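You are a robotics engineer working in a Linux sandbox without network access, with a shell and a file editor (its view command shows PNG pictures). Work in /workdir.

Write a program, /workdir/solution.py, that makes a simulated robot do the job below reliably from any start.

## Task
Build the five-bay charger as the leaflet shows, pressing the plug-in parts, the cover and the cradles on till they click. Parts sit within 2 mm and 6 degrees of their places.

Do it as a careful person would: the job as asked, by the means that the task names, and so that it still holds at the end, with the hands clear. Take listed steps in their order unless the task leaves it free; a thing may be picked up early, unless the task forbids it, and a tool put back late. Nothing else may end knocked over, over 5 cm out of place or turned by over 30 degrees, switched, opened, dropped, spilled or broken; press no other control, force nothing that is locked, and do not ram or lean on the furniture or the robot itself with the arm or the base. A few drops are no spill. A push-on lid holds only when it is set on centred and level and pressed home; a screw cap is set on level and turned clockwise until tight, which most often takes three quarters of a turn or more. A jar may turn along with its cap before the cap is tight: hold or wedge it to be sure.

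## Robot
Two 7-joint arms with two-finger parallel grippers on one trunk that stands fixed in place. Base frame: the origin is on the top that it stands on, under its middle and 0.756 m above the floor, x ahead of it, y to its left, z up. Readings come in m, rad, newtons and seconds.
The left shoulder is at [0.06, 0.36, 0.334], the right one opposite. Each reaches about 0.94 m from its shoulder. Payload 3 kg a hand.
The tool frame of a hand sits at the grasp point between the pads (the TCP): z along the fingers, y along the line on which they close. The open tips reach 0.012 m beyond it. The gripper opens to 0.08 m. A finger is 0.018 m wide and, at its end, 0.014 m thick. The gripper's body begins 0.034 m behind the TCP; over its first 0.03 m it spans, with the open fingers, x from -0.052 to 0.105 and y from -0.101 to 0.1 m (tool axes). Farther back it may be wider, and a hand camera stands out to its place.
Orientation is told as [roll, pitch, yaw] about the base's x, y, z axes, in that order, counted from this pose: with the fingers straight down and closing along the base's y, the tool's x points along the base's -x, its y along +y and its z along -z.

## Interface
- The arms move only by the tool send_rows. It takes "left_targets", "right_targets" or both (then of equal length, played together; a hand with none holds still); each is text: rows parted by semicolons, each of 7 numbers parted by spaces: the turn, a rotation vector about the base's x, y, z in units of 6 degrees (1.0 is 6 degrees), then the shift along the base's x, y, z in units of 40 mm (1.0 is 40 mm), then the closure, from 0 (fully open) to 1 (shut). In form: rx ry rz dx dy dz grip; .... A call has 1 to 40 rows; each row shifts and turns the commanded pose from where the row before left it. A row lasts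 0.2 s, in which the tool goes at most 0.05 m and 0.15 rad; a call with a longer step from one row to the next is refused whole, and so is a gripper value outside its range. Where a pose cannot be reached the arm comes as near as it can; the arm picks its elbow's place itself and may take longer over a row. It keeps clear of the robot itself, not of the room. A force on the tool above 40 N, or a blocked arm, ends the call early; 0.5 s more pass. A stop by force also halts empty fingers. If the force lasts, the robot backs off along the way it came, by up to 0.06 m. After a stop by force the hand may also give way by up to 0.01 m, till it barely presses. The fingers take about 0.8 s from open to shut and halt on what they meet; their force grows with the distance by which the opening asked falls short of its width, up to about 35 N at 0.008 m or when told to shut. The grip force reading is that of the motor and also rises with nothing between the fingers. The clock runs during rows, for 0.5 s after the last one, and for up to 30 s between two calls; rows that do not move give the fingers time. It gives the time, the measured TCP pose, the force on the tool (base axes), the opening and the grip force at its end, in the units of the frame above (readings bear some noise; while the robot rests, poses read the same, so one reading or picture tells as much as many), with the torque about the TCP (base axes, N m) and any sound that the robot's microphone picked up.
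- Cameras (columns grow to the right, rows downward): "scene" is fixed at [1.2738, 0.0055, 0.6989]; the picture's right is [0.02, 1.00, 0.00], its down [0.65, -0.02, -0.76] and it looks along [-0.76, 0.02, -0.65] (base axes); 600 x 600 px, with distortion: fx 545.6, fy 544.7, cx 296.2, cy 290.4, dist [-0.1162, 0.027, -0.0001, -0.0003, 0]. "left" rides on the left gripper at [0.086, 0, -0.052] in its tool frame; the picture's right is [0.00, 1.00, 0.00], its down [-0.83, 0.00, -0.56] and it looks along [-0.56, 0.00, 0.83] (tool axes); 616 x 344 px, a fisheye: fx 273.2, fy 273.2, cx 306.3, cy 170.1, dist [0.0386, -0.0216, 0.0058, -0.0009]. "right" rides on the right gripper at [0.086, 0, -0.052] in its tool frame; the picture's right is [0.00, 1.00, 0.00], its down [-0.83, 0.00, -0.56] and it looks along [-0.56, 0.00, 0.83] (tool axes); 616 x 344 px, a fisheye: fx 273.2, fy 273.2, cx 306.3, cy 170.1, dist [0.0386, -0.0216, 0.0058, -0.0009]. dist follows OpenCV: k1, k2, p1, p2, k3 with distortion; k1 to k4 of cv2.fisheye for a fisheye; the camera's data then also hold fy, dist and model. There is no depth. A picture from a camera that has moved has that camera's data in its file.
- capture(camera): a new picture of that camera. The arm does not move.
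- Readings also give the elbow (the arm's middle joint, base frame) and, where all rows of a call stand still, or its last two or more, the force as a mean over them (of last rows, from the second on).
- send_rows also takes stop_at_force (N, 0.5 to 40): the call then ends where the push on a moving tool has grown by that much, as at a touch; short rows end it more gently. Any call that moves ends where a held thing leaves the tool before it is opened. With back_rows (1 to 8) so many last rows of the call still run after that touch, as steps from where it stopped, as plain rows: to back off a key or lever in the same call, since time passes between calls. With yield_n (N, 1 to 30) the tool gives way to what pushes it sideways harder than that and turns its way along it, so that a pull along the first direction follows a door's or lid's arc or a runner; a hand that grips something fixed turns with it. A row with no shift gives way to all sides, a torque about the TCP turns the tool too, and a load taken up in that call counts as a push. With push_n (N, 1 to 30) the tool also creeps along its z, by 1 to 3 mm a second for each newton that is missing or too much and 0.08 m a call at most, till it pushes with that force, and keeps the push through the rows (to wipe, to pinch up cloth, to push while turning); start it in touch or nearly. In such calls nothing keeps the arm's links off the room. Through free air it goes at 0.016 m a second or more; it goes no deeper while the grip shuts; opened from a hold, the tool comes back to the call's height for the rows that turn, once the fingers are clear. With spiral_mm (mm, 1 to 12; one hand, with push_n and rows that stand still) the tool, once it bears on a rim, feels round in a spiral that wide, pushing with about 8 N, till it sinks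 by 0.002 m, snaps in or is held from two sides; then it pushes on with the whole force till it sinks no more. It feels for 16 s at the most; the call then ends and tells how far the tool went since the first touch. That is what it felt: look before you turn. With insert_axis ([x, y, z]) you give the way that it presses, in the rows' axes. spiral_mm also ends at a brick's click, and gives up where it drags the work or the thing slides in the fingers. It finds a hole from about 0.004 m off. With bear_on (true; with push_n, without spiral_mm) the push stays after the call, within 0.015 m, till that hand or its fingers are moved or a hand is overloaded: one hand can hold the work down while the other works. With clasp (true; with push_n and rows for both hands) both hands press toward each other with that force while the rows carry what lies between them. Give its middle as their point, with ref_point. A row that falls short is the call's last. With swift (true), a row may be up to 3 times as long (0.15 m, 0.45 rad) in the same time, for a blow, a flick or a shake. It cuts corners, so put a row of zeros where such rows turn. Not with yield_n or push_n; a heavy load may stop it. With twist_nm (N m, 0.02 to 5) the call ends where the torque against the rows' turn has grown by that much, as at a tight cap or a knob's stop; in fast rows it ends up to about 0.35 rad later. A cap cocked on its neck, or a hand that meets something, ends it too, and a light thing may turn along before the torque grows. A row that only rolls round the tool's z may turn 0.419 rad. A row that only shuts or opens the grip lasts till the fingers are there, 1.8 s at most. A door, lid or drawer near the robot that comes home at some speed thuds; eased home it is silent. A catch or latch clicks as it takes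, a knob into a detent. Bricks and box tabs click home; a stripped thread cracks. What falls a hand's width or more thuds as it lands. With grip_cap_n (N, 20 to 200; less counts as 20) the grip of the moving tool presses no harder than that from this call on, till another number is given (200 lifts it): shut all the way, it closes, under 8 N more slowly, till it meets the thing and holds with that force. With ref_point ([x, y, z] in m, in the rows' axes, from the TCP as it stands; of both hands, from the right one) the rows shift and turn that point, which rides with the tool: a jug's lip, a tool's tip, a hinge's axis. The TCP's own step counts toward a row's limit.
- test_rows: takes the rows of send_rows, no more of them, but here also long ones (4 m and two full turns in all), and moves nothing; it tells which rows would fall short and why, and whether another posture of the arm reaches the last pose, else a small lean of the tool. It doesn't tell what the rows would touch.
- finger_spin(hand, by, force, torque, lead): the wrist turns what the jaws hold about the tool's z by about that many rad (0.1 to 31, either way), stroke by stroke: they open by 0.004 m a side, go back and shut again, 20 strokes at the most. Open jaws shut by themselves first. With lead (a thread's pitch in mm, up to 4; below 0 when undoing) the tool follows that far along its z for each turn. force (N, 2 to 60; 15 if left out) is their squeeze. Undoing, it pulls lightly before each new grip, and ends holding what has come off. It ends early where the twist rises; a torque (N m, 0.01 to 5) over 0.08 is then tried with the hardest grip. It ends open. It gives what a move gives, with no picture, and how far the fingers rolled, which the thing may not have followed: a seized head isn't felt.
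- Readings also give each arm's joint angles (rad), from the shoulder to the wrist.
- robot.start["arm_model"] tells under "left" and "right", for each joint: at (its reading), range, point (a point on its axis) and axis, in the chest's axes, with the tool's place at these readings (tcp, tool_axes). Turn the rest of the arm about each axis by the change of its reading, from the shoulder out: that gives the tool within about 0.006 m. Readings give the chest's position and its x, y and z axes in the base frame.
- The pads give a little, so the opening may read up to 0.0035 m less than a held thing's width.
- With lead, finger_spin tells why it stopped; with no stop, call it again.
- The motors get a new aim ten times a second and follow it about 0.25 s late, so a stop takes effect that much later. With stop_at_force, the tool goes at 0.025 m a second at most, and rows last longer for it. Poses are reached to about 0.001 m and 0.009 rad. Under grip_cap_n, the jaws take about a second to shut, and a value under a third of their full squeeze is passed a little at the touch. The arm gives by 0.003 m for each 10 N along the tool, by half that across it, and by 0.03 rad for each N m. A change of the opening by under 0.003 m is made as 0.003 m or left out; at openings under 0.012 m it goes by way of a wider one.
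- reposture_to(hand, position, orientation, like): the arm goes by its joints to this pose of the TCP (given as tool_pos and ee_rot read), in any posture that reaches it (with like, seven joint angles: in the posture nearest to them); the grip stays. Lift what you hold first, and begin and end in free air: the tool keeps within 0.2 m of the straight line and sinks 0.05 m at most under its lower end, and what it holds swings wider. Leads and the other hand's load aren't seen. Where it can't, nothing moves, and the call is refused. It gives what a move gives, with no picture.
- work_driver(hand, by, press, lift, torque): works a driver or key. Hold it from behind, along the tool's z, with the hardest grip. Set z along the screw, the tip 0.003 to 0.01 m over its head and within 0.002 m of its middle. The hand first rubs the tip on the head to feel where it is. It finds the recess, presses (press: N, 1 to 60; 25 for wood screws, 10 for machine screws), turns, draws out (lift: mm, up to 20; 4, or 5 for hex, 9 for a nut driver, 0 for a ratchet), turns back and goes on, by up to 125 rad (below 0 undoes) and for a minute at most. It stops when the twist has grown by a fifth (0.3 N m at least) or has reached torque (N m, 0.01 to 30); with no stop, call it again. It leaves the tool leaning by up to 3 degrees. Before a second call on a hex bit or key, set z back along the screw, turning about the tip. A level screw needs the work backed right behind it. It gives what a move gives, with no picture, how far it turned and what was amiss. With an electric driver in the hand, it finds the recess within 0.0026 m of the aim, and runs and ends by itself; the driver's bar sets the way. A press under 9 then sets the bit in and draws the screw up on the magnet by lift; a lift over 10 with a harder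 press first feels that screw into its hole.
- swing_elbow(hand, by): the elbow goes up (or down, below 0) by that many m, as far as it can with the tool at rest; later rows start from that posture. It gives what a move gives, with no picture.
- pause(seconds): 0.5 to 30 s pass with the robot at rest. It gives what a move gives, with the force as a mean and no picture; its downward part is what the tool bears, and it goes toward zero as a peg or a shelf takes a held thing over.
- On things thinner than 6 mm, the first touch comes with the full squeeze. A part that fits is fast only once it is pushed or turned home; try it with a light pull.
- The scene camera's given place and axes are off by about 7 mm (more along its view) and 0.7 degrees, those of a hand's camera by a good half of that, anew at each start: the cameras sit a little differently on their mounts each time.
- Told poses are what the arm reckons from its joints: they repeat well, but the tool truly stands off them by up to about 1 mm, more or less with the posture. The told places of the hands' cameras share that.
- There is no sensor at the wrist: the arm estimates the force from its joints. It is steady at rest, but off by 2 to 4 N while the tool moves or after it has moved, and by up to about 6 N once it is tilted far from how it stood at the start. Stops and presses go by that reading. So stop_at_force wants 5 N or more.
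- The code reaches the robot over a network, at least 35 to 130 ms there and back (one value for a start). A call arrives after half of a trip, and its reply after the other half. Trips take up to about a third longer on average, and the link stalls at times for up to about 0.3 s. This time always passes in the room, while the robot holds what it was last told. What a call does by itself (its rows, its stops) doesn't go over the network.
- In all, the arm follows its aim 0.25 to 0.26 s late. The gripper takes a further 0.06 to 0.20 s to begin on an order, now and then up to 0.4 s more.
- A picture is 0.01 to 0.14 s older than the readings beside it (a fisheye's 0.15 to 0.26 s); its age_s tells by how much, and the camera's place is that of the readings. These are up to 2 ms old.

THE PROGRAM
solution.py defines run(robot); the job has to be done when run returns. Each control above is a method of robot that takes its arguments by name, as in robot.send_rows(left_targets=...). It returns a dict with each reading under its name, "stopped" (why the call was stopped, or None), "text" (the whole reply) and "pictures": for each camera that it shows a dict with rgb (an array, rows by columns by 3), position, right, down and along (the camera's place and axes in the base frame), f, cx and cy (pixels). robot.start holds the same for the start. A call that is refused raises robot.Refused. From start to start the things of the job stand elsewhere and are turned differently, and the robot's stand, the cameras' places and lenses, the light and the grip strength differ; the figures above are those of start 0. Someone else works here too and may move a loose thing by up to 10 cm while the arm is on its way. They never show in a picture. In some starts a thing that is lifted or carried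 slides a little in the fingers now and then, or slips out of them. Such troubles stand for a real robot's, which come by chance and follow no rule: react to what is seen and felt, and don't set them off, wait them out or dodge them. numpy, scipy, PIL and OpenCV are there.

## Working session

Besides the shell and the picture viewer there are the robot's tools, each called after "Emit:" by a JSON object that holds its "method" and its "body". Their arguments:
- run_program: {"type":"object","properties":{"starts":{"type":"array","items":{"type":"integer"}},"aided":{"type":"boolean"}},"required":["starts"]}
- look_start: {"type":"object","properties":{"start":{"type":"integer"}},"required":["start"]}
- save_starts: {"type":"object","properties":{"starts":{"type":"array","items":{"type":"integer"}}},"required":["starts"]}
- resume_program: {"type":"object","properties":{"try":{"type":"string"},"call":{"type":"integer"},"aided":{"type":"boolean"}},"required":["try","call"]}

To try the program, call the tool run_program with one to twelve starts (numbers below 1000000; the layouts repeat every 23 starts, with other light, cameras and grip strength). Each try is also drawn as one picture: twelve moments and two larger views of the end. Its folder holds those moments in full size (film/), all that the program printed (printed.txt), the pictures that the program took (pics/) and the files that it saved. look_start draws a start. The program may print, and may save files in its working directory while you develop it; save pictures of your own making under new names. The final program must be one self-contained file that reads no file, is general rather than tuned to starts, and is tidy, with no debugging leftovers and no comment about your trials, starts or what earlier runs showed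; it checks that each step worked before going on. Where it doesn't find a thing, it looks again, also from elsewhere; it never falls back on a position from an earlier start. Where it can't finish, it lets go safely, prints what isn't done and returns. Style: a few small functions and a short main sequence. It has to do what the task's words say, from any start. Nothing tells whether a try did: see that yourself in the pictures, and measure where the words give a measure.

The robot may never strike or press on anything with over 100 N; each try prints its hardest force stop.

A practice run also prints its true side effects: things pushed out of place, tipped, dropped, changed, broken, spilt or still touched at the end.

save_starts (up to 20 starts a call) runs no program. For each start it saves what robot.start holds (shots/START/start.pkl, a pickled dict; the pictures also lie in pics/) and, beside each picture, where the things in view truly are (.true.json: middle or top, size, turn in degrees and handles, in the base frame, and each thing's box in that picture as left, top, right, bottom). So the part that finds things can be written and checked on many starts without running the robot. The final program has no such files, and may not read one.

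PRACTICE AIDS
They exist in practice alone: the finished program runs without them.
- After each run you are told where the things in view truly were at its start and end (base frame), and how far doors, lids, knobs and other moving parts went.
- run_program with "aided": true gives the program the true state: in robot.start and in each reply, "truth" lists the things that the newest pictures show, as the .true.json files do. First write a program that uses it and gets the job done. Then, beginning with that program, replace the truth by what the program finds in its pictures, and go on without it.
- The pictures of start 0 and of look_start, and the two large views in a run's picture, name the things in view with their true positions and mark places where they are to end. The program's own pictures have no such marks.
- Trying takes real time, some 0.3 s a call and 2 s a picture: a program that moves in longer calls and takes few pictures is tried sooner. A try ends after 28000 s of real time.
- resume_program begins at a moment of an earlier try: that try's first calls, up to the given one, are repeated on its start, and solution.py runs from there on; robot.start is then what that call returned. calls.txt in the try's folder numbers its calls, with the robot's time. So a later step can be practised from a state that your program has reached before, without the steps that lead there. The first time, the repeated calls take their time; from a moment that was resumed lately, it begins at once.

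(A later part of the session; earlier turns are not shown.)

```bash
cd /workdir; ls; ls runs | tail -20; wc -l src/*.py; cat /tmp/o3 | cut -c1-200 | head -100
```

```text
__pycache__
camlib.py
dev
mont.py
pics
runs
shots
solution.py
src
src_bak1
start0
tab.py
v
008_start4
008_start5
009_start13
009_start14
009_start17
009_start2
009_start3
009_start6
009_start8
009_start9
010_start6
011_start6
012_start0
012_start13
012_start14
012_start17
012_start2
012_start3
012_start5
012_start8
  119 src/10_geometry.py
  162 src/20_models.py
  177 src/30_vision.py
  118 src/40_arm.py
   77 src/50_finding.py
  128 src/55_parts.py
  167 src/60_bench.py
  111 src/70_planning.py
  184 src/80_skills.py
 1243 total
== 1 left   inlet 8l   st bar 6l 7l    board 4l   module 4l    block 16ll 24llNl 19llNl 13lNl 13lNl   cover 5l   cradle 4l 4l 4l 5l 4l  327s
== 2 left   inlet 5l   st bar 6l 6l    board 4l   module 4l    block 8l 12ll 13ll 17llNl 10l   cover 6l   cradle 4l 4l 4l 5l 5l  126s
== 4 left   inlet 5l   st bar 6l 6l    board 4l   module 4l    block 8l 16ll 7l 15lNl 17lr   cover 5l   cradle 4l 4l 4l 4l 4l  132s
== 5 left   inlet 5l   st bar 6l 7l    board 4l   module 25lll    block 14ll 11l 20llNl 17llNl 13lNl   cover 5l   cradle 5l 16ll 4l 5l 5l  206s
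== 7 left   inlet 6l   st bar 6l 6l    board 4l   module 4l    block 30llNl 18llNl 19lNl FAIL[256. -75.   6.] FAIL[312.  12.   6.]   cover 5l   cradle 4l 4l 4l 5l 4l  130s
== 8 left   inlet 5l   st bar 6l 6l    board 4l   module FAIL[101. -99.   2.]    block 12ll 15ll 9l 20lNl 13lNl   cover 5l   cradle 5l 4l 4l 4l 4l  96s
== 10 left   inlet 7l   st bar 6l 8r    board 4l   module 4l    block 13ll 16ll 13lNl 13lNl 19lNl   cover 5l   cradle 4l 4l 4l 4l 5l  93s
== 11 left   inlet 5l   st bar 6l 7l    board 4l   module 4l    block 12ll 9l 18ll 13lNl 14lNl   cover 5l   cradle 4l 4l 4l 4l 4l  91s
== 12 left   inlet 6l   st bar 6l 6l    board 4l   module 6l    block 13ll 13ll 17llNl 13lNl 16lNl   cover 5l   cradle 4l 4l 4l 5l 4l  107s
== 13 left   inlet 7l   st bar 6l 6l    board 4l   module 4l    block 13ll 9l 17lr 17llNl 29llNl   cover 5l   cradle 4l 5l 4l 4l 5l  105s
== 14 left   inlet 5l   st bar 6l 6l    board 4l   module 6l    block 15ll 16ll 19llNl 20llNl 13lNl   cover 5l   cradle 4l 4l 5l 4l 5l  99s
== 15 left   inlet 6l   st bar 6l 6l    board 4l   module 4l    block 10l 14lr 18llNl 20lNl FAIL[308. -88.  -3.]   cover 7r   cradle 4l 4l 4l 4l 5l  83s
== 16 left   inlet 5l   st bar 7l 6l    board 4l   module 4l    block 13ll 10l 13lNl 16lNl 13lNl   cover 5l   cradle 4l 4l 4l 5l 4l  77s
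== 18 left   inlet 5l   st bar 6l 6l    board 4l   module 4l    block 15ll 13lNl 14lNl 13lNl 29llNl   cover 5l   cradle 4l 5l 4l 4l 4l  86s
== 19 left   inlet 5l   st bar 6l 6l    board 4l   module 5l    block 12ll 9l 14ll 13lNl 17llNl   cover 5l   cradle 4l 4l 4l 4l 5l  89s
== 20 left   inlet 6l   st bar 6l 6l    board 4l   module 4l    block 13ll 14l 17lNl 17lNl 17llNl   cover 5l   cradle 4l 4l 4l 4l 4l  87s
== 21 left   inlet 5l   st bar 6l 6l    board 4l   module 4l    block 13ll 9l 13lNl 30llNl 17llNl   cover 5l   cradle 4l 4l 4l 5l 4l  95s
```

```bash
cd /workdir; cat src/10_geometry.py src/20_models.py src/30_vision.py
```

```text
"""Build the five-bay charger.

Lengths are in mm, angles in rad, and poses are 4 x 4 matrices. Every thing is a union of
boxes, which serves both to find it in the pictures and to keep the hands clear of it.
"""
import contextlib
import functools
import itertools

import cv2
import numpy as np
from scipy.ndimage import gaussian_filter
from scipy.optimize import least_squares
from scipy.spatial import ConvexHull
from scipy.spatial.transform import Rotation

X, Y, Z = np.eye(3)
DEG = np.pi / 180
inv, norm = np.linalg.inv, np.linalg.norm


# ---------------------------------------------------------------- geometry

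def pose(place=(0, 0, 0), turn=(0, 0, 0)):
    """A pose from a place and a rotation vector or matrix."""
    out = np.eye(4)
    turn = np.asarray(turn, float)
    out[:3, :3] = turn if turn.ndim == 2 else cv2.Rodrigues(turn)[0]
    out[:3, 3] = place
    return out


def apply(frame, points):
    return np.asarray(points, float) @ frame[:3, :3].T + frame[:3, 3]


def nudged(frame, step):
    """The pose turned about its own origin by step[:3] and shifted by step[3:]."""
    return pose(frame[:3, 3] + step[3:], pose(turn=step[:3])[:3, :3] @ frame[:3, :3])


def offset(start, end):
    """The step that nudges one pose into another."""
    turn = Rotation.from_matrix(end[:3, :3] @ start[:3, :3].T).as_rotvec()
    return np.r_[turn, end[:3, 3] - start[:3, 3]]


def raised(frame, height):
    return pose(Z * height) @ frame


def levelled(frame):
    return pose(frame[:3, 3], Z * np.arctan2(frame[1, 0], frame[0, 0]))


def unit(vectors):
    return vectors / (norm(vectors, axis=-1, keepdims=True) + 1e-12)


def box(half_x, half_y, bottom, top, x=0, y=0):
    return [[(x - half_x, x + half_x), (y - half_y, y + half_y), (bottom, top)]]


def ring(half_x, half_y, wall, bottom, top, x=0, y=0):
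    """Four walls round an opening of the given half size."""
    return [part for side in (-1, 1) for part in
            box(wall / 2, half_y + wall, bottom, top, x + side * (half_x + wall / 2), y)
            + box(half_x + wall, wall / 2, bottom, top, x, y + side * (half_y + wall / 2))]


def distance(boxes, points):
    """Signed distance from each point to the nearest box."""
    flat = np.ascontiguousarray(points.reshape(-1, 3).T)
    beyond = np.maximum(boxes[:, :, :1] - flat, flat - boxes[:, :, 1:])
    return (norm(np.maximum(beyond, 0), axis=1) + np.minimum(beyond.max(1), 0)).min(0).reshape(points.shape[:-1])


def blocked(boxes, eye, points):
    """Whether a box lies between the eye and each point."""
    sight = points - eye
    length = norm(sight, axis=1, keepdims=True)
    pace = (length / np.where(abs(sight) < 1e-9, 1e-9, sight)).astype(np.float32)
    enter, leave = 0, (length - 0.3).astype(np.float32)
    for axis in range(3):
        low, high = ((boxes[:, axis] + (0.03, -0.03) - eye[axis]).T.astype(np.float32))[:, None] * pace[:, axis, None]
        enter, leave = np.maximum(enter, np.minimum(low, high)), np.minimum(leave, np.maximum(low, high))
    return (enter < leave).any(1)


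def edges_of(boxes, density):
    """Points on the outer edges of a union of boxes, each with the spans of its two faces."""
    found = []
    for limits, axis in itertools.product(boxes, range(3)):
        count = int(np.ceil(np.ptp(limits[axis]) ** 0.6 * density))
        spans = list(limits)
        spans[axis] = limits[axis, 0] + (np.arange(count) + 0.5) / count * np.ptp(limits[axis])
        found += [(*point, axis) for point in itertools.product(*spans)]
    found = np.unique(np.round(found, 3), axis=0)
    points, ways = found[:, :3], np.eye(3)[found[:, 3].astype(int)]
    quarters = np.array([np.stack([a * np.roll(ways, 1, 1), b * np.roll(ways, 2, 1)], 1)
                         for a in (-1, 1) for b in (-1, 1)])
    probes = points + 0.02 * quarters.sum(2) + 0.011 * ways
    solid = distance(boxes, probes) < 0
    outer = np.flatnonzero(solid.sum(0) == 1)
    quarter = solid.argmax(0)[outer]
    faces, inside = quarters[quarter, outer], probes[quarter, outer]
    goes_on = [distance(boxes, inside[:, None] + faces * reach) < 0 for reach in np.arange(0.25, 10, 0.5)]
    return points[outer], faces * np.cumprod(goes_on, 0).sum(0)[..., None] / 2


def skin_of(boxes, step):
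    """Points spread over the faces of boxes."""
    points = []
    for limits in boxes:
        axes = [np.linspace(*span, int(np.ceil(np.ptp(span) / step)) + 1) for span in limits]
        grid = np.stack(np.meshgrid(*axes), -1).reshape(-1, 3)
        points.append(grid[distance(limits[None], grid) > -1e-6])
    return np.concatenate(points)


# ---------------------------------------------------------------- the kit

SIGHTS = unit(skin_of(np.array(box(3, 3, -3, 3)), 1.2))


class Shape:
    """Pieces, whose edges show in a picture, and plain boxes, which only take up room."""

    def __init__(self, name, pieces, plain=(), density=2.0, corners=None, bevel=0.0):
        self.name, self.bevel = name, bevel
        self.boxes = np.array(sum(pieces, []) + list(plain), float)
        self.points, self.faces = map(np.concatenate, zip(*(edges_of(np.array(p, float), density) for p in pieces)))
        if corners:
            inset = corners - abs(self.points[:, :2])
            sharp = ~((inset > -0.2) & (inset < 5)).all(1)
            self.points, self.faces = self.points[sharp], self.faces[sharp]
        self.low, self.high = self.boxes[:, :, 0].min(0), self.boxes[:, :, 1].max(0)
        self.bounds = np.c_[self.low, self.high][None]
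        self.middle, self.radius = (self.low + self.high) / 2, float(norm(self.high - self.low)) / 2

    def outlines(self):
        """For each of the SIGHTS, 60 of the edge points that show from there."""
        shown = [np.flatnonzero(~blocked(self.boxes, self.middle + sight * 8 * self.radius, self.points))
                 for sight in SIGHTS]
        return np.array([points[np.linspace(0, len(points) - 1, 60).astype(int)] for points in shown])


class Part(Shape):
    """A shape to be built in.

    ups are its directions that may point up where it lies, rests those it may be set down with.
    Each of its handles is a box, the axes to grip it along, and a cost. It goes depth mm into its
    seats on the shape called host, and snaps tells whether it must then be pressed till it clicks.
    """

    def __init__(self, name, colour, pieces, plain=(), *, ups, rests, handles, host, seats, depth,
                 snaps=False, twofold=False, **options):
        super().__init__(name, pieces, plain, **options)
        self.colour, self.ups, self.rests, self.handles = colour, unit(np.array(ups, float)), rests, handles
        self.host, self.seats, self.depth, self.snaps = host, [pose(seat) for seat in seats], depth, snaps
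        self.twins = [pose(turn=Z * turn) for turn in (0, np.pi)[:1 + twofold]]
        self.solid = Shape(name, [self.bounds.tolist()], density=0.01)
        skin = np.unique(skin_of(self.boxes, min(6, self.radius / 4)).round(1), axis=0)
        sides = ConvexHull(skin).equations
        self.hull = skin[(skin @ sides[:, :3].T + sides[:, 3]).max(1) > -0.1]


class Thing:
    """A shape in a pose, and how sure the pictures are of it."""

    def __init__(self, shape, frame):
        self.shape, self.pose, self.merit = shape, frame, 1.0

    @property
    def middle(self):
        return apply(self.pose, self.shape.middle)


SIDES = (-1, 1)
BAYS = (-92, -46, 0, 46, 92)
NESTS = list(itertools.product((180, 238, 300), (-15, 45)))

# The kit's frame: origin on the tray under the middle of the base, x towards the inlet's notch.
BASE = Shape("base", [
    box(1.25, 29, 0, 20, -123.75) + box(125, 29, 0, 2.5) + box(5.5, 8, 0, 5, 119.5)
    + [b for s in SIDES for b in box(125, 1.25, 0, 20, 0, s * 27.75) + box(1.25, 10.5, 0, 20, 123.75, s * 18.5)]],
    [b for s in SIDES for b in ring(35.4, 8.4, 1.5, 0, 5.5, s * 50) + box(3.5, 3.5, 0, 13, s * 103, 14)
     + box(3.5, 3.5, 0, 13, s * 103, -14) + box(1.8, 1.8, 0, 19, s * 103, -14)], 1.0, (125, 29))
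FITTINGS = Shape("stops, nests and rails on the tray", [
    [b for s in SIDES for t in SIDES
     for b in box(10.8, 3.7, 0, 7.7, s * 122.85, t * 33.9) + box(3.7, 10.8, 0, 7.7, s * 129.95, t * 26.8)],
    [b for x, y in NESTS for b in ring(6, 4, 4, 0, 8, x, y)]],
    [b for s in SIDES for b in box(3, 26, 0, 8, s * 70, 93) + box(3, 36, 0, 4, s * 69, 177)], 1.0)
TRAY = Shape("tray", [box(349.3, 149.25, -9, 0, 0, 75)], density=1)
LANDMARKS = (BASE, FITTINGS, TRAY)
LEAFLET = Shape("leaflet", [box(210, 152, -2, 0, 0, 152)], density=1)
TABLE = Shape("table", [box(2000, 2000, -500, -9)], density=0.01)
OUT_OF_BOUNDS = Shape("space off the table's corner", [box(400, 400, 0, 2000, -930, -640)], density=0.01)
POLE = Shape("pole between the arms", [box(55, 55, 0, 1200)], density=0.01)

INLET = Part("power inlet", "blue",
             [box(4.08, 11, 0, 14.5, -2.92) + box(1.25, 11, 0, 14.5, 5.75) + box(7, 7.7, 0, 14.5)],
             ups=[Z, X, -X, Y], rests=[Z, Y, -Y], handles=[(box(7, 11, 0, 14.5), [X, Y, Z], 0)],
             host=BASE, seats=[(120.9, 0, 5)], depth=15)
BAR = Part("ballast bar", "grey", [box(35, 8, 0, 10)],
           ups=[Z, Y], rests=[Z], handles=[(box(35, 8, 0, 10), [X, Y, Z], 0)],
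           host=BASE, seats=[(s * 50, 0, 2.5) for s in SIDES], depth=3, twofold=True)
BOARD = Part("circuit board", "green",
             [box(109, 20, 0, 1.6), box(7.3, 5.3, 1.6, 8.6, -23, -11)] + [box(7.3, 5.3, 1.6, 8.6, x, 6) for x in BAYS],
             ups=[Z], rests=[], handles=[(box(7.3, 5.3, 1.6, 8.6, 0, 6), [X], 0)],
             host=BASE, seats=[(0, 0, 13)], depth=6, density=1.2)
MODULE = Part("controller module", "grey", [box(11, 7, 0, 8), box(5, 3, -5, 0)], box(4, 2, -6, 0),
              ups=[Z, -Z, Y, X, (0, 6, 4.8), (6, 0, 6.8)], rests=[Y, -Y, -Z], handles=[(box(11, 7, 0, 8), [X, Y], 0)],
              host=BOARD, seats=[(-23, -11, 21.6)], depth=6, snaps=True, twofold=True, bevel=0.22)
BLOCK = Part("contact block", "orange",
             [box(7, 6, 0, 10), box(5, 3, -5, 0), box(0.7, 0.7, 10, 18.3, -3.25) + box(0.7, 0.7, 10, 18.3, 3.25)],
             box(4, 2, -6, 0), ups=[Y, X, Z], rests=[Y, -Y, X, -X],
             handles=[(box(7, 6, 0, 10), [X, Y], 0), (box(5, 2, -6, 18.3), [Z], 10)],
             host=BOARD, seats=[(x, 6, 21.6) for x in BAYS], depth=6, snaps=True, twofold=True, bevel=0.22)
COVER = Part("cover", "grey",
             [ring(122.5, 26.5, 2.5, 0, 16) + [b for x in BAYS for b in ring(14, 18, 10, 14, 16, x)]
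              + [b for s in SIDES for b in box(5, 28, 14, 16, s * 119)]],
             [b for s in SIDES for b in box(120, 0.7, -4, 0, 0, s * 25.5)],
             ups=[Z], rests=[], handles=[(box(32, 10, 14, 16), [X], 0)],
             host=BASE, seats=[(0, 0, 20)], depth=4, snaps=True, density=1.2, corners=(125, 29))
STRIPE = np.linspace((-105, -26, 16), (105, -26, 16))  # the green line along the front of the cover
CRADLE = Part("cradle", "black", [ring(16.5, 21.5, 2.5, 0, 12.5) + box(19, 24, 0, 2) + box(16, 1.25, 0, 23, 0, 22.75)],
              box(13.7, 17.7, -6, 0), ups=[Z, X, -X, Y, -Y, (0, 1, -4.4)], rests=[Z, X, -X],
              handles=[(box(19, 24, 0, 12.5), [X, Y], 0)],
              host=COVER, seats=[(x, 0, 36) for x in BAYS], depth=6, snaps=True, corners=(19, 24))

# The hand, in the tool's frame; a finger's frame lies on its pad.
MOUNT = pose((86, 0, -52), -Y * 34.16 * DEG) @ pose(turn=Z * 90 * DEG)
FINGER = Shape("finger", [box(8.85, 4.75, -5.6, 9.4, 0, 4.75), box(8.85, 2.4, -5.6, 9.4, 0, 11.9)],
               box(5, 7, 9.4, 11.5, 0, 7.2) + box(9.5, 6, -15, -6.5, 0, 15) + box(10.5, 7, -36, -15, 0, 20))
PALM = Shape("palm", [box(14, 101, -50, -34) + box(21, 102, -70, -50) + box(28, 103, -100, -70)
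                      + box(15, 16, -82, -45, -37) + box(40, 12, -100, -70, 60)], density=0.01)
CLAW = Shape("room that a finger takes", [box(8.75, 7.25, -6.5, 12, 0, 7.25)], FINGER.boxes[-2:].tolist(), 0.01)
CAMERA = Shape("camera", [box(12, 12, -25, -1)], density=0.01)


def fingers(opening, shape=CLAW):
    return [Thing(shape, pose(turn=Z * turn) @ pose(Y * opening / 2)) for turn in (0, np.pi)]


def placed(frame, things):
    return [Thing(thing.shape, frame @ thing.pose) for thing in things]


WRIST = [Thing(PALM, np.eye(4)), Thing(CAMERA, MOUNT)]


def gaps(points, things, limit):
    """The distance from each point to the nearest of the things, or the limit if that is less."""
    found = np.full(points.shape[:-1], float(limit))
    for thing in things:
        local = apply(inv(thing.pose), points)
        near = distance(thing.shape.bounds, local) < limit
        found[near] = np.minimum(found[near], distance(thing.shape.boxes, local[near]))
    return found


def room_for(riders, frames, things, limit):
    """For each frame, the least gap between the things and those that ride on it, or the limit if that is less."""
    boxes = frames[:, None] @ [rider.pose @ pose(limits.mean(1)) for rider in riders for limits in rider.shape.boxes]
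    halves = np.concatenate([np.ptp(rider.shape.boxes, axis=2) / 2 for rider in riders])
    found = np.full(len(frames), float(limit))
    centres, radii = boxes[..., :3, 3].copy(), norm(halves, axis=1) + limit
    for thing in things:
        back, sizes = inv(thing.pose), np.ptp(thing.shape.boxes, axis=2) / 2
        frame, n = np.nonzero(distance(thing.shape.bounds, apply(back, centres)) < radii)
        local = back @ boxes[frame, n]
        spans, middles = local[:, :3, :3] * halves[n, None], thing.shape.boxes.mean(2)
        b, a = np.nonzero(np.all([abs(local[:, i, 3] - middles[:, i, None]) - sizes[:, i, None]
                                  < abs(spans[:, i]) @ np.ones(3) + limit for i in range(3)], 0))
        own = local[a, :3, :3].mT
        axes = unit(np.hstack([own, own * 0 + np.eye(3)] + [own @ np.cross(np.eye(3), axis) for axis in (X, Y, Z)]))
        gap = abs(axes @ (local[a, :3, 3] - middles[b])[..., None]) - abs(axes) @ sizes[b, :, None]
        np.minimum.at(found, frame[a], (gap[..., 0] - abs(axes @ spans[a]) @ np.ones(3)).max(1))
    return found

# ---------------------------------------------------------------- fitting shapes to pictures

NEAR = (6, 4, 3, 2, 2, 1.5, 1.5)
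WIDE = (16, 14, 12, 10, 8, 6) + NEAR


def told_pose(picture):
    left, _, right = np.linalg.svd(np.c_[picture["right"], picture["down"], picture["along"]])
    return pose(np.array(picture["position"]) * 1000, left @ right)


class View:
    """A picture, the pose of its camera, and the parts of the hand that stand in front of it."""

    def __init__(self, picture, frame, own=()):
        self.picture, self.pose, self.own, self.grains = picture, frame, list(own), {}
        self.light = cv2.GaussianBlur((picture["rgb"] / np.float32(255)) ** 2.2, (0, 0), 0.7)
        self.image = 255 * self.light ** (1 / 2.2)
        self.focus = np.array([picture["f"], picture["fy"]])
        self.centre = np.array([picture["cx"], picture["cy"]])
        self.fisheye = picture["model"] == "fisheye"
        self.bend = np.array(picture["dist"])[[3, 2, 1, 0] if self.fisheye else [4, 1, 0]]

    @property
    def eye(self):
        return self.pose[:3, 3]

    def project(self, points):
        local = (points - self.eye) @ self.pose[:3, :3]
        aside = np.hypot(local[..., 0], local[..., 1]) + 1e-9
        angle = np.arctan2(aside, local[..., 2])
        angle = np.minimum(angle, 1.7) if self.fisheye else np.tan(np.minimum(angle, 0.9))
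        radius = angle * np.polyval(np.r_[self.bend, 1], angle ** 2)
        return local[..., :2] * (radius / aside)[..., None] * self.focus + self.centre

    def slope(self, points):
        """The pixels of points, and how they move per mm."""
        pixels = self.project(points)
        return pixels, np.stack([self.project(points + axis * 0.01) - pixels for axis in (X, Y, Z)], -1) * 100

    def grain(self, blur):
        """At each pixel, the doubled angle across an edge as a complex number, of size near 1 if the edge is clear."""
        blur = 1.5 ** max(-1, round(np.log(blur) / np.log(1.5)))
        if blur not in self.grains:
            image = cv2.GaussianBlur(self.image, (0, 0), blur)
            down, right = np.gradient(image * (1 + blur), axis=(0, 1))
            doubled = (right + 1j * down) ** 2
            self.grains[blur] = doubled.sum(2) / (abs(doubled).sum(2) + (4 + 0.1 * image.mean(2)) ** 2)
        return self.grains[blur]

    def sees(self, points, things):
        """Whether each point lies in the picture, hidden by none of the things."""
        pixels = self.project(points)
        seen = (pixels > 6).all(1) & (pixels < np.array(self.image.shape[1::-1]) - 7).all(1)
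        if self.fisheye:
            seen &= norm(pixels - self.centre, axis=1) < 280
        for thing in placed(self.pose, self.own) + list(things):
            near = np.flatnonzero(seen)
            near = near[norm(np.cross(unit(points[near] - self.eye), thing.middle - self.eye), axis=1)
                        < thing.shape.radius]
            if len(near):
                back = inv(thing.pose)
                seen[near] = ~blocked(thing.shape.boxes, apply(back, self.eye), apply(back, points[near]))
        return seen

    def edges(self, thing, others=()):
        """The thing's edge points that show here, bar those that a thin face crowds against another edge."""
        points, faces = apply(thing.pose, thing.shape.points), thing.shape.faces @ thing.pose[:3, :3].T
        slope = self.slope(points)[1]
        along = np.einsum("nij,nj->ni", slope, unit(np.cross(faces[:, 0], faces[:, 1])))
        width = abs(np.einsum("ni,nij,nfj->nf", unit(along)[:, ::-1] * (1, -1), slope, faces))
        facing = (np.einsum("nfj,nj->nf", faces, points - self.eye) > 0).sum(1)
        clear = (facing == 1) | ((facing == 2) & (width.min(1) > 3.5))
        chosen = np.flatnonzero(clear & (norm(along, axis=1) > 0.2 * norm(slope, axis=(1, 2))))
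        return chosen[self.sees(points[chosen], [thing] + [t for t in others if t is not thing])]

    def match(self, thing, chosen, reach):
        """For edge points: how their pixel moves with the pose, how far off the picture's edge is, its strength."""
        faces = thing.shape.faces[chosen]
        points = apply(thing.pose, thing.shape.points[chosen] + thing.shape.bevel * unit(faces).sum(1))
        pixels, slope = self.slope(points)
        along = unit(np.einsum("nij,nj->ni", slope, np.cross(faces[:, 0], faces[:, 1]) @ thing.pose[:3, :3].T))
        across = along[:, ::-1] * (1, -1)
        steps = np.arange(-np.ceil(reach) - 1.5, np.ceil(reach) + 1.6, 0.5)
        line = pixels[:, None] + across[:, None] * steps[:, None]
        profile = sum(sample(self.light, line + along[:, None] * shift) for shift in (-1.5, 0, 1.5)) / 3
        rise = norm(profile[:, 2:] - profile[:, :-2], axis=2)
        before, here, after = rise[:, :-2], rise[:, 1:-1], rise[:, 2:]
        contrast = ((here >= before) & (here > after)) * here / np.sqrt(abs(profile[:, 2:-2]).mean(2) + 0.005)
        best = np.arange(len(points)), (np.sqrt(contrast) * np.exp(-(steps[2:-2] / reach) ** 2)).argmax(1)
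        before, here, after, contrast = before[best], here[best], after[best], contrast[best]
        miss = steps[2:-2][best[1]] + (contrast > 0) * (after - before) / np.maximum(8 * here - 4 * (before + after), 1e-9)
        return points, np.einsum("ni,nij->nj", across, slope), miss, contrast ** 2 / (contrast ** 2 + 0.05 ** 2)


def sample(image, pixels):
    return cv2.remap(image, pixels.astype(np.float32), None, cv2.INTER_CUBIC, borderMode=cv2.BORDER_REPLICATE)


def spread(turn, shift, axes=np.eye(3)):
    """The weight of a guessed pose that may be off by so many degrees and mm about and along the axes."""
    both = np.kron(np.eye(2), axes[:3, :3])
    return both @ np.diag(1 / np.r_[np.ones(3) * turn * DEG, np.ones(3) * shift] ** 2) @ both.T


def fit(sightings, frame, prior, others=(), reaches=NEAR):
    """Move a frame, and the things that ride on it, till their edges lie on those in the views.

    sightings are pairs of a view and a thing. Returns the frame and the weight of the evidence.
    """
    now, weight = frame, np.zeros((6, 6))
    for turn, reach in enumerate(reaches):
        moved = placed(now @ inv(frame), [thing for _, thing in sightings])
        if turn % 3 == 0:
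            still = [t for t in others if not any(t is thing for _, thing in sightings)]
            shown = [view.edges(thing, still + [t for (v, _), t in zip(sightings, moved) if v is view])
                     for (view, _), thing in zip(sightings, moved)]
        weight, drive = np.zeros((6, 6)), prior @ offset(now, frame)
        for (view, _), thing, chosen in zip(sightings, moved, shown):
            if len(chosen):
                points, pull, miss, strength = view.match(thing, chosen, reach)
                rows = np.c_[np.cross(points - now[:3, 3], pull), pull]
                trust = strength / (1 + (3 * miss / reach) ** 2) * (1.5 / reach) ** 2
                weight += rows.T @ (rows * trust[:, None])
                drive += rows.T @ (trust * miss)
        now = nudged(now, np.linalg.solve(weight + prior, drive))
    return now, weight


def anchor(view, marks, prior, others):
    """Correct the pose of a view's camera by things whose poses are known."""
    seen, _ = fit([(view, mark) for mark in marks], view.pose, prior, others)
    view.pose = view.pose @ inv(seen) @ view.pose


def agreement(thing, views, others=()):
    """The share of the thing's edges that the views show where they should be, and how many were checked."""
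    marks = []
    for view in views:
        chosen = view.edges(thing, others)
        if len(chosen):
            _, pull, miss, strength = view.match(thing, chosen, 2.5)
            left = miss
            for _ in range(3):  # the camera may stand a little off its reckoned place
                trust = strength * np.exp(-(left / 2) ** 2) / len(miss)
                left = miss - pull @ np.linalg.solve(pull.T * trust @ pull + 0.2 * np.eye(3), pull.T * trust @ miss)
            marks += list(np.sqrt(strength) * np.exp(-left ** 2))
    return sum(marks) / (len(marks) + 5), len(marks)


def likeness(shape, frames, shifts, views, blur):
    """A quick score for the shape in each of the frames, moved by each of that frame's shifts."""
    total = 0
    for view in views:
        sight = view.eye - frames[:, :3, 3] - frames[:, :3, :3] @ shape.middle
        chosen = shape.outlines[(np.einsum("na,nab->nb", sight, frames[:, :3, :3]) @ SIGHTS.T).argmax(1)]
        pixels, slope = view.slope(shape.points[chosen] @ frames[:, :3, :3].mT + frames[:, None, :3, 3])
        ways = np.cross(shape.faces[:, 0], shape.faces[:, 1])[chosen] @ frames[:, :3, :3].mT
        along = (unit(np.einsum("npia,npa->npi", slope, ways)) @ (1, -1j)).astype(np.complex64)
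        grain = np.pad(view.grain(blur * view.focus[0] / norm(sight[0])), 1)
        column, row = (np.clip(pixels[:, None, :, i] + shifts @ slope[:, :, i].mT + 1.5, 0, grain.shape[1 - i] - 1)
                       .astype(int) for i in (0, 1))
        total = total - (grain[row, column] @ along[..., None] ** 2)[..., 0].real / chosen.shape[1]
    return total / len(views)


def likeliest(shape, frames, shifts, views, blur, count=1):
    """The best few of those poses, no two of them turned nearly alike."""
    shifts = np.broadcast_to(shifts, (len(frames), *shifts.shape[-2:]))
    scores = np.concatenate([likeness(shape, frames[n:n + 50], shifts[n:n + 50], views, blur)
                             for n in range(0, len(frames), 50)])
    found = []
    for n in np.argsort(-scores.max(1)):
        if len(found) < count and all(norm(offset(frames[n], other)[:3]) > 20 * DEG for other in found):
            found.append(pose(shifts[n, scores[n].argmax()]) @ frames[n])
    return found
```

```bash
cd /workdir; cat src/40_arm.py src/50_finding.py src/55_parts.py
```

```text
# ---------------------------------------------------------------- an arm

# Balls round the right arm stretched straight up, from its shoulder: link, x, y, z, radius.
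BALLS = np.array([(1, 0, 0, 130, 65), (1, 0, 0, 230, 60), (2, 82, -50, 316, 60), (2, 82, 50, 316, 60),
                  (3, 0, 0, 400, 60), (3, 0, 0, 470, 60), (4, 0, 45, 520, 55), (4, 0, 85, 580, 40),
                  (4, 0, 90, 635, 40), (4, 0, 72, 700, 58), (5, 0, 0, 700, 55), (5, -85, 0, 670, 52),
                  (5, -85, 0, 715, 52), (6, -88, 0, 770, 50), (6, -133, -45, 782, 30)])


class Trouble(Exception):
    """A step did not go as meant."""


class Arm:
    """An arm's kinematics, its latest readings and its simple moves."""

    def __init__(self, robot, side):
        self.robot, self.side, self.mount = robot, side, MOUNT
        self.load, self.width, self.source, self.heard = [], 0, None, ""
        model, chest = robot.start["arm_model"][side], np.array(robot.start["chest position"])
        self.limits = np.array(model["range"]).T
        self.axes, self.pivots = unit(np.array(model["axis"])), (model["point"] + chest) * 1000
        stretch = self.links(-np.array([model["at"]]))[0]
        self.axes = np.einsum("jab,jb->ja", stretch[:, :3, :3], self.axes)
        self.pivots = np.array([apply(link, pivot) for link, pivot in zip(stretch, self.pivots)])
        self.stretched = stretch[-1] @ pose((model["tcp"] + chest) * 1000, np.transpose(model["tool_axes"]))
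        self.balls = self.pivots[0] + BALLS[:, 1:4] * (1, 1 if side == "right" else -1, 1)
        self.parked = np.array([0.35 if side == "right" else 0, -0.3, 0, 1.5, 0, 1.94, 0])
        self.read(robot.start)
        self.jaws = min(self.opening, 80)

    def links(self, joints):
        """For each posture, how each link has moved from the stretched arm."""
        moves = np.tile(np.eye(4), (len(joints), 7, 1, 1))
        for j, (axis, pivot) in enumerate(zip(self.axes, self.pivots)):
            cross, angle = np.cross(np.eye(3), axis), joints[:, j, None, None]
            moves[:, j, :3, :3] += np.sin(angle) * cross + (1 - np.cos(angle)) * (cross @ cross)
            moves[:, j, :3, 3] = pivot - moves[:, j, :3, :3] @ pivot
            if j:
                moves[:, j] = moves[:, j - 1] @ moves[:, j]
        return moves

    def tools(self, joints):
        return self.links(joints)[:, -1] @ self.stretched

    def body(self, joints):
        links = self.links(joints)[:, BALLS[:, 0]]
        return np.einsum("njab,jb->nja", links[..., :3, :3], self.balls) + links[..., :3, 3]

    def solve(self, goals, start=None):
        """Elbow-up postures for the tool poses, and the strain of each, which is infinite if out of reach."""
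        joints = np.tile([0, 0.4, 0, 1.8, 0, 0.9, 0] if start is None else start, (len(goals), 1))
        if start is None:
            way = goals[:, :3, 3] - 200 * goals[:, :3, 2] - self.pivots[0]
            joints[:, 0] = np.arctan2(way[:, 1], way[:, 0]) * self.axes[0, 2]
        for turn in range(26):
            links = self.links(joints)
            tools = links[:, -1] @ self.stretched
            axes, pivots = (np.einsum("njab,jb->nja", links[..., :3, :3], v) for v in (self.axes, self.pivots))
            levers = tools[:, None, :3, 3] - pivots - links[..., :3, 3]
            effect = np.concatenate([axes * 300, np.cross(axes, levers)], 2)
            twist = Rotation.from_matrix(goals[:, :3, :3] @ tools[:, :3, :3].mT).as_rotvec()
            miss = np.c_[twist * 300, (goals - tools)[:, :3, 3]]
            relax = -joints * (0, 0, 0.6, 0, 0.3, 0, 0) * (turn < 21 and start is None)
            rest = miss - np.einsum("nj,nja->na", relax, effect)
            step = relax + (effect @ np.linalg.solve(effect.mT @ effect + 200 * np.eye(6), rest[..., None]))[..., 0]
            joints += step / np.maximum(1, abs(step[:, :6]).max(1, keepdims=True) / 0.4)
            joints[:, :6] = np.clip(joints[:, :6], *self.limits[:, :6])
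            joints[:, 3] = np.maximum(joints[:, 3], 0.6)
        if start is None:
            joints[:, 6] -= np.round((joints[:, 6] - self.limits[:, 6].mean()) / (2 * np.pi)) * 2 * np.pi
        spare = np.minimum(joints - self.limits[0], self.limits[1] - joints)
        spare[:, 3] = np.minimum(spare[:, 3], joints[:, 3] - 0.5)
        strain = (np.maximum(0, 1 - spare / 0.5) ** 2).sum(1) * 3 + 0.3 * joints[:, 2] ** 2 + 0.15 * joints[:, 4] ** 2
        return joints, np.where((norm(miss, axis=1) < 1) & (spare.min(1) > 0.1), strain, np.inf)

    def read(self, reply):
        turn = Rotation.from_euler("xyz", reply[self.side + "_ee_rot"]).as_matrix() * (-1, 1, -1)
        self.reply, self.tool = reply, pose(np.array(reply[self.side + "_tool_pos"]) * 1000, turn)
        self.joints, self.force = np.array(reply[self.side + "_joint angles"]), np.array(reply[self.side + "_ft_force"])
        self.opening, self.heard = reply[self.side + "_opening"] * 1000, self.heard + str(reply.get("heard", ""))
        if self.load and self.opening < self.width - 5:
            raise Trouble(f"the {self.load.pop().shape.name} slipped out of the fingers")
        return not reply["stopped"]

    def command(self, control, **arguments):
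        """Call one of the robot's controls. Returns whether nothing stopped the arm."""
        try:
            return self.read(control(**arguments))
        except self.robot.Refused as refusal:
            raise Trouble(f"the {self.side} arm refused a move: {refusal}")

    def rows(self, step, count, **options):
        row = " ".join(f"{value:.5f}" for value in (*step[:3] / (6 * DEG), *step[3:] / 40, 1 - self.jaws / 80))
        return self.command(self.robot.send_rows, **{self.side + "_targets": ";".join([row] * count)}, **options)

    def move(self, goal, pace=20, **options):
        """Go straight to a pose, by at most pace mm a row."""
        step = offset(self.tool, goal)
        count = min(40, int(max(norm(step[:3]) / 0.1, norm(step[3:]) / pace)) + 1)
        return self.rows(step / count, count, **options)

    def push(self, force, rows, **options):
        self.rows(np.zeros(6), rows, push_n=force, insert_axis=[0, 0, -1], **options)

    def swing(self, joints):
        """Go by the joints to a posture."""
        goal = self.tools(joints[None])[0]
        turn = Rotation.from_matrix(goal[:3, :3] * (-1, 1, -1)).as_euler("xyz")
        return self.command(self.robot.reposture_to, hand=self.side, position=(goal[:3, 3] / 1000).tolist(),
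                            orientation=turn.tolist(), like=joints.tolist())

    def grip(self, jaws):
        if abs(min(jaws, 80) - self.jaws) > 0.5:
            self.jaws = min(jaws, 80)
            self.rows(np.zeros(6), 1)


# ---------------------------------------------------------------- finding things

def grid(xs, ys, z=0):
    return np.stack(np.broadcast_arrays(*np.meshgrid(xs, ys), z), -1).astype(float)


def find_kit(view):
    """The pose of the light tray with the dark base on it, from a view in the robot's frame."""
    plan = sample(view.image[..., 0], view.project(grid(np.arange(-100, 1200, 4), np.arange(-600, 800, 4))))
    cells = grid(np.arange(-400, 401, 4), np.arange(-400, 401, 4))
    guesses = []
    for heading in np.arange(0, 360, 3) * DEG:
        local = apply(pose(TRAY.middle * (1, 1, 0), -Z * heading), cells)
        outside, base = distance(TRAY.boxes, local), distance(np.array(box(127, 31, 0, 1)), local)
        sketch = np.where(outside > 0, 0.4, base > 0).astype(np.float32)
        near = outside < 25
        sketch = near * (sketch - sketch[near].mean())
        _, score, _, corner = cv2.minMaxLoc(cv2.matchTemplate(plan, sketch, cv2.TM_CCORR))
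        guesses.append((score, pose((300 + 4 * corner[0], 4 * corner[1] - 200, 0), Z * heading)))
    best = max(guesses, key=lambda guess: guess[0])[1]
    options = []
    for turn in (0, np.pi):
        kit = best @ pose(turn=Z * turn) @ pose(-TRAY.middle * (1, 1, 0))
        kit, _ = fit([(view, Thing(shape, kit)) for shape in LANDMARKS], kit, spread((1, 1, 3), 12), reaches=WIDE)
        options.append((agreement(Thing(BASE, kit), [view])[0], kit))
    return max(options, key=lambda option: option[0])


def find_leaflet(view):
    frames = np.array([pose((0, y, TABLE.high[2]), Z * turn * DEG) @ pose(turn=X * 60 * DEG)
                       for turn in range(-24, 25, 2) for y in range(200, 420, 40)])
    shifts = grid(np.arange(-150, 151, 6), np.arange(-20, 21, 5)).reshape(-1, 3)
    leaflet = Thing(LEAFLET, likeliest(LEAFLET, frames, shifts, [view], 6)[0])
    leaflet.pose, _ = fit([(view, leaflet)], leaflet.pose, spread((0.3, 0.3, 3), (20, 20, 1)), reaches=WIDE[3:])
    return agreement(leaflet, [view])[0], leaflet


def find_tcp(views):
    """Where the point between the fingers lies in the frame of the camera that took the views."""
    views = [(View(view.picture, np.eye(4)), view.own) for view in views]
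    shifts = np.array(list(itertools.product(np.arange(-12, 12.1, 1.5), repeat=3)))
    scores = sum(likeness(FINGER, finger.pose[None], shifts[None], [view], 1.2) for view, own in views for finger in own[:2])
    shift = pose(shifts[scores.argmax()])
    fingers = [(view, Thing(FINGER, shift @ finger.pose)) for view, own in views for finger in own[:2]]
    return fit(fingers, shift @ inv(MOUNT), spread(0.05, 3))[0][:3, 3]


def find_mount(views, tools, kit):
    """The true place of a hand camera on its tool, and of the kit, from views of the tray and the fingers."""
    tcp = find_tcp(views)
    mount = inv(pose(tcp, MOUNT[:3, :3].T))
    for view, tool in zip(views, tools):
        view.pose = inv(kit) @ tool @ mount
    turns = np.array([pose(turn=Z * turn * DEG) for turn in range(-2, 3)])
    shifts = np.array(list(itertools.product(np.arange(-44, 45, 4.0), repeat=3)))
    scores = sum(likeness(shape, turns, shifts, views, 4) for shape in LANDMARKS)
    turn, shift = np.unravel_index(scores.argmax(), scores.shape)
    kit = kit @ pose(shifts[shift]) @ turns[turn]

    def misfit(steps):
        place, camera = nudged(kit, np.r_[0, 0, steps[:4]]), nudged(mount, steps[4:])
        misses = [root @ offset(seen, view.pose @ inv(tool @ camera) @ place)
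                  for view, tool, (seen, root) in zip(views, tools, fits)]
        return np.r_[np.ravel(misses), 10 * apply(camera, tcp)]

    for reaches in (WIDE[3:], NEAR, NEAR[2:]):
        fits = []
        for view, tool in zip(views, tools):
            view.pose = inv(kit) @ tool @ mount
            seen, weight = fit([(view, Thing(shape, np.eye(4))) for shape in LANDMARKS], np.eye(4),
                               spread(0.3, 2), reaches=reaches)
            fits.append((seen, np.linalg.cholesky(inv(inv(weight + spread(90, 900)) + inv(spread(0.1, 0.5)))).T))
        steps = least_squares(misfit, np.zeros(10), loss="soft_l1", x_scale="jac").x
        kit, mount = nudged(kit, np.r_[0, 0, steps[:4]]), nudged(mount, steps[4:])
    return mount, kit, misfit(np.zeros(10)).std()


def tint(colours, name):
    """How surely, from 0 to 1, each colour is the named one."""
    red, green, blue = np.moveaxis(np.log(np.maximum(colours, 0) + 8), -1, 0)
    bright, neutral = colours.mean(-1), 3 - 10 * abs(blue - red + 0.05)
    tests = {"orange": (10 * (red - green) - 1.5, 10 * (green - blue) - 1),
             "blue": (10 * (blue + 0.6 * red - 1.6 * green) - 0.7, 10 * (blue - red) - 2),
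             "green": (10 * (green - red) - 0.5, 10 * (green - blue)),
             "black": (neutral, (105 - bright) / 60),
             "grey": (neutral, (bright - 35) / 30)}
    return np.clip(np.minimum(*tests[name]), 0, 1)


def cues(part, cells, views, things):
    """A map of where such a part may lie: its colour, and corners that no known thing accounts for."""
    total, count = 0, 0.3
    for view in views:
        shown = view.sees(cells.reshape(-1, 3), things).reshape(cells.shape[:2]).astype(np.float32)
        shown = cv2.erode(shown, np.ones((3, 3))) * (200 / norm(cells - view.eye, axis=-1)) ** 2
        colours = sample(view.image, view.project(cells))
        cue = tint(colours, part.colour)
        if part.colour == "grey":
            down, right = np.gradient(np.log(np.maximum(colours, 0).mean(2) + 20))
            doubled = (shown > 0) * cue * (right + 1j * down) ** 2 / (right ** 2 + down ** 2 + 0.002)
            cue = gaussian_filter(abs(doubled), 3) - 0.8 * abs(gaussian_filter(doubled, 3))
        total, count = total + shown * cue, count + shown
    return gaussian_filter(total / count, part.radius / 6)


def floor_under(points, things):
    """The height of whatever lies level under each point."""
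    heights = np.full(points.shape[:-1], TABLE.high[2])
    for thing in things:
        local = apply(inv(thing.pose), points)
        for (xs, ys, zs) in thing.shape.boxes if thing.pose[2, 2] > 0.99 and thing.shape.high[2] < 30 else ():
            over = (local[..., 0] > xs[0]) & (local[..., 0] < xs[1]) & (local[..., 1] > ys[0]) & (local[..., 1] < ys[1])
            heights[over] = np.maximum(heights[over], zs[1] + thing.pose[2, 3])
    return heights


def lying(part, up, heading):
    """The pose, about its middle, of a part that lies with the given direction up."""
    return pose(turn=Z * heading) @ pose(turn=Rotation.align_vectors([Z], [up])[0].as_matrix()) @ pose(-part.middle)


def share(colour, points, views, things):
    """How much of what the views show at the points is of that colour."""
    colours = [sample(view.image, view.project(points)[None])[0, view.sees(points, things)] for view in views]
    return tint(np.concatenate(colours), colour).sum() / (sum(map(len, colours)) + 1)


def merit(thing, views, things):
    """How well the views bear a part out, in its edges and its colour."""
    part, things = thing.shape, [other for other in things if other is not thing]
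    inside = apply(thing.pose, part.points + 0.2 * part.faces.sum(1))[::3]
    score = agreement(thing, views, things)[0] * min(1, 0.4 + share(part.colour, inside, views, things))
    if part is COVER:
        score *= min(1, 0.7 + share("green", apply(thing.pose, STRIPE), views, things))
    return score


def surest(things):
    return max(things, key=lambda thing: thing.merit)


def settle(part, frame, views, things, leaning):
    """Refine a rough pose, by ever finer trials and then by a fit."""
    free = (leaning, leaning, 1)
    turns = np.array(list(itertools.product(*[range(-n, n + 1) for n in free]))) * min(5, 200 / part.radius) * DEG
    shifts = np.array(list(itertools.product(range(-3, 4), range(-3, 4), range(-2 * leaning, 2 * leaning + 1))))
    for scale in (1, 0.5):
        frames = np.array([nudged(frame @ pose(part.middle), np.r_[turn * scale, 0, 0, 0]) for turn in turns])
        step = 0.04 * part.radius * scale
        frame = likeliest(part, frames @ pose(-part.middle), shifts * step, views, 0.6 * step)[0]
    thing, prior = Thing(part, frame), spread(10, 3) if leaning else spread((0.5, 0.5, 10), (5, 5, 0.2))
    middle, _ = fit([(view, thing) for view in views], frame @ pose(part.middle), prior, things, (4, 3, 3, 2.5, 2.5))
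    thing.pose = middle @ pose(-part.middle)
    thing.merit = merit(thing, views, things) - 0.04 * leaning - 0.05 * (thing.pose[2, 2] < -0.5)
    return thing


def recognise(part, spot, views, things, leaning):
    """The part that best explains the views, lying near the spot either flat or leaning."""
    rim = spot + grid(*[np.linspace(-0.7, 0.7, 3) * part.radius] * 2).reshape(-1, 3)
    views = sorted(views, key=lambda view: -view.sees(rim, things).mean() * unit(view.eye - spot)[2] / norm(view.eye - spot))[:4]
    things = [t for t in things if norm(t.middle - spot) < t.shape.radius + part.radius + 60]
    headings = np.arange(0, 360, 12 if part.radius < 35 else 6) * DEG
    leans = [np.array([np.cos(way), np.sin(way), 0]) * lean * DEG
             for lean in (17, 34) for way in np.arange(0, 360, 1020 / lean) * DEG] if leaning else [Z * 0]
    frames = np.array([pose(spot, lean) @ lying(part, up, heading)
                       for lean in leans for up in part.ups[:1 if leaning else None] for heading in headings
                       if heading < 3.14 or abs(up[2]) < 1 or len(part.twins) == 1])
    span = np.arange(-2 * int(part.radius), 2 * int(part.radius) + 1)
    floor = floor_under(spot + grid(span, span), things)
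    shifts = np.tile(grid(*[np.linspace(-0.55, 0.55, 15) * part.radius] * 2).reshape(-1, 3), (len(frames), 1, 1))
    for frame, moves in zip(frames, shifts):
        hull = apply(frame, part.hull)
        column, row = np.moveaxis((0.85 * (hull - spot) + moves[:, None] - span[0] + 0.5).astype(int)[..., :2], -1, 0)
        moves[:, 2] = (floor[row, column] - hull[:, 2]).max(1)
    rough = likeliest(part, frames, shifts, views, 0.05 * part.radius, 6)
    if part in (BOARD, COVER):  # they look much the same one bay further on
        rough, leaning = [frame @ pose(X * bay) for frame in rough[:2] for bay in BAYS], True
    return surest(settle(part, frame, views, things, leaning) for frame in rough)


def find_parts(part, count, cells, views, things, guesses=()):
    """Up to count such parts among the cells or near the guesses, the surest first."""
    cells = cells + Z * (np.ptp(part.boxes[0, 2]) / 2 + (10 if part.radius > 100 else 0))
    cue, options = cues(part, cells, views, things), []
    for _ in range(count + 7):
        peak = np.unravel_index(cue.argmax(), cue.shape)
        if cue[peak] < 0.03 or sum(thing.merit > 0.65 for thing in options) >= count:
            break
        known = things + [thing for thing in options if thing.merit > 0.55]
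        best = recognise(part, cells[peak], views, known, False)
        if best.merit < 0.65 and cue[peak] > 0.3:
            best = surest([best, recognise(part, cells[peak], views, known, True)])
        cue[norm(cells - cells[peak], axis=-1) < 0.7 * part.radius] = 0
        if best.merit > 0.55:
            cue[gaps(cells, [best], 6) < 5] = 0
        options.append(best)
    options += [settle(part, guess.pose, views, things, True) for guess in guesses]
    found = []
    for thing in sorted(options, key=lambda thing: -thing.merit):
        if thing.merit > 0.42 and gaps(thing.middle[None], [Thing(part.solid, t.pose) for t in found], 9)[0] > 2:
            found.append(thing)
    return found[:count]
```

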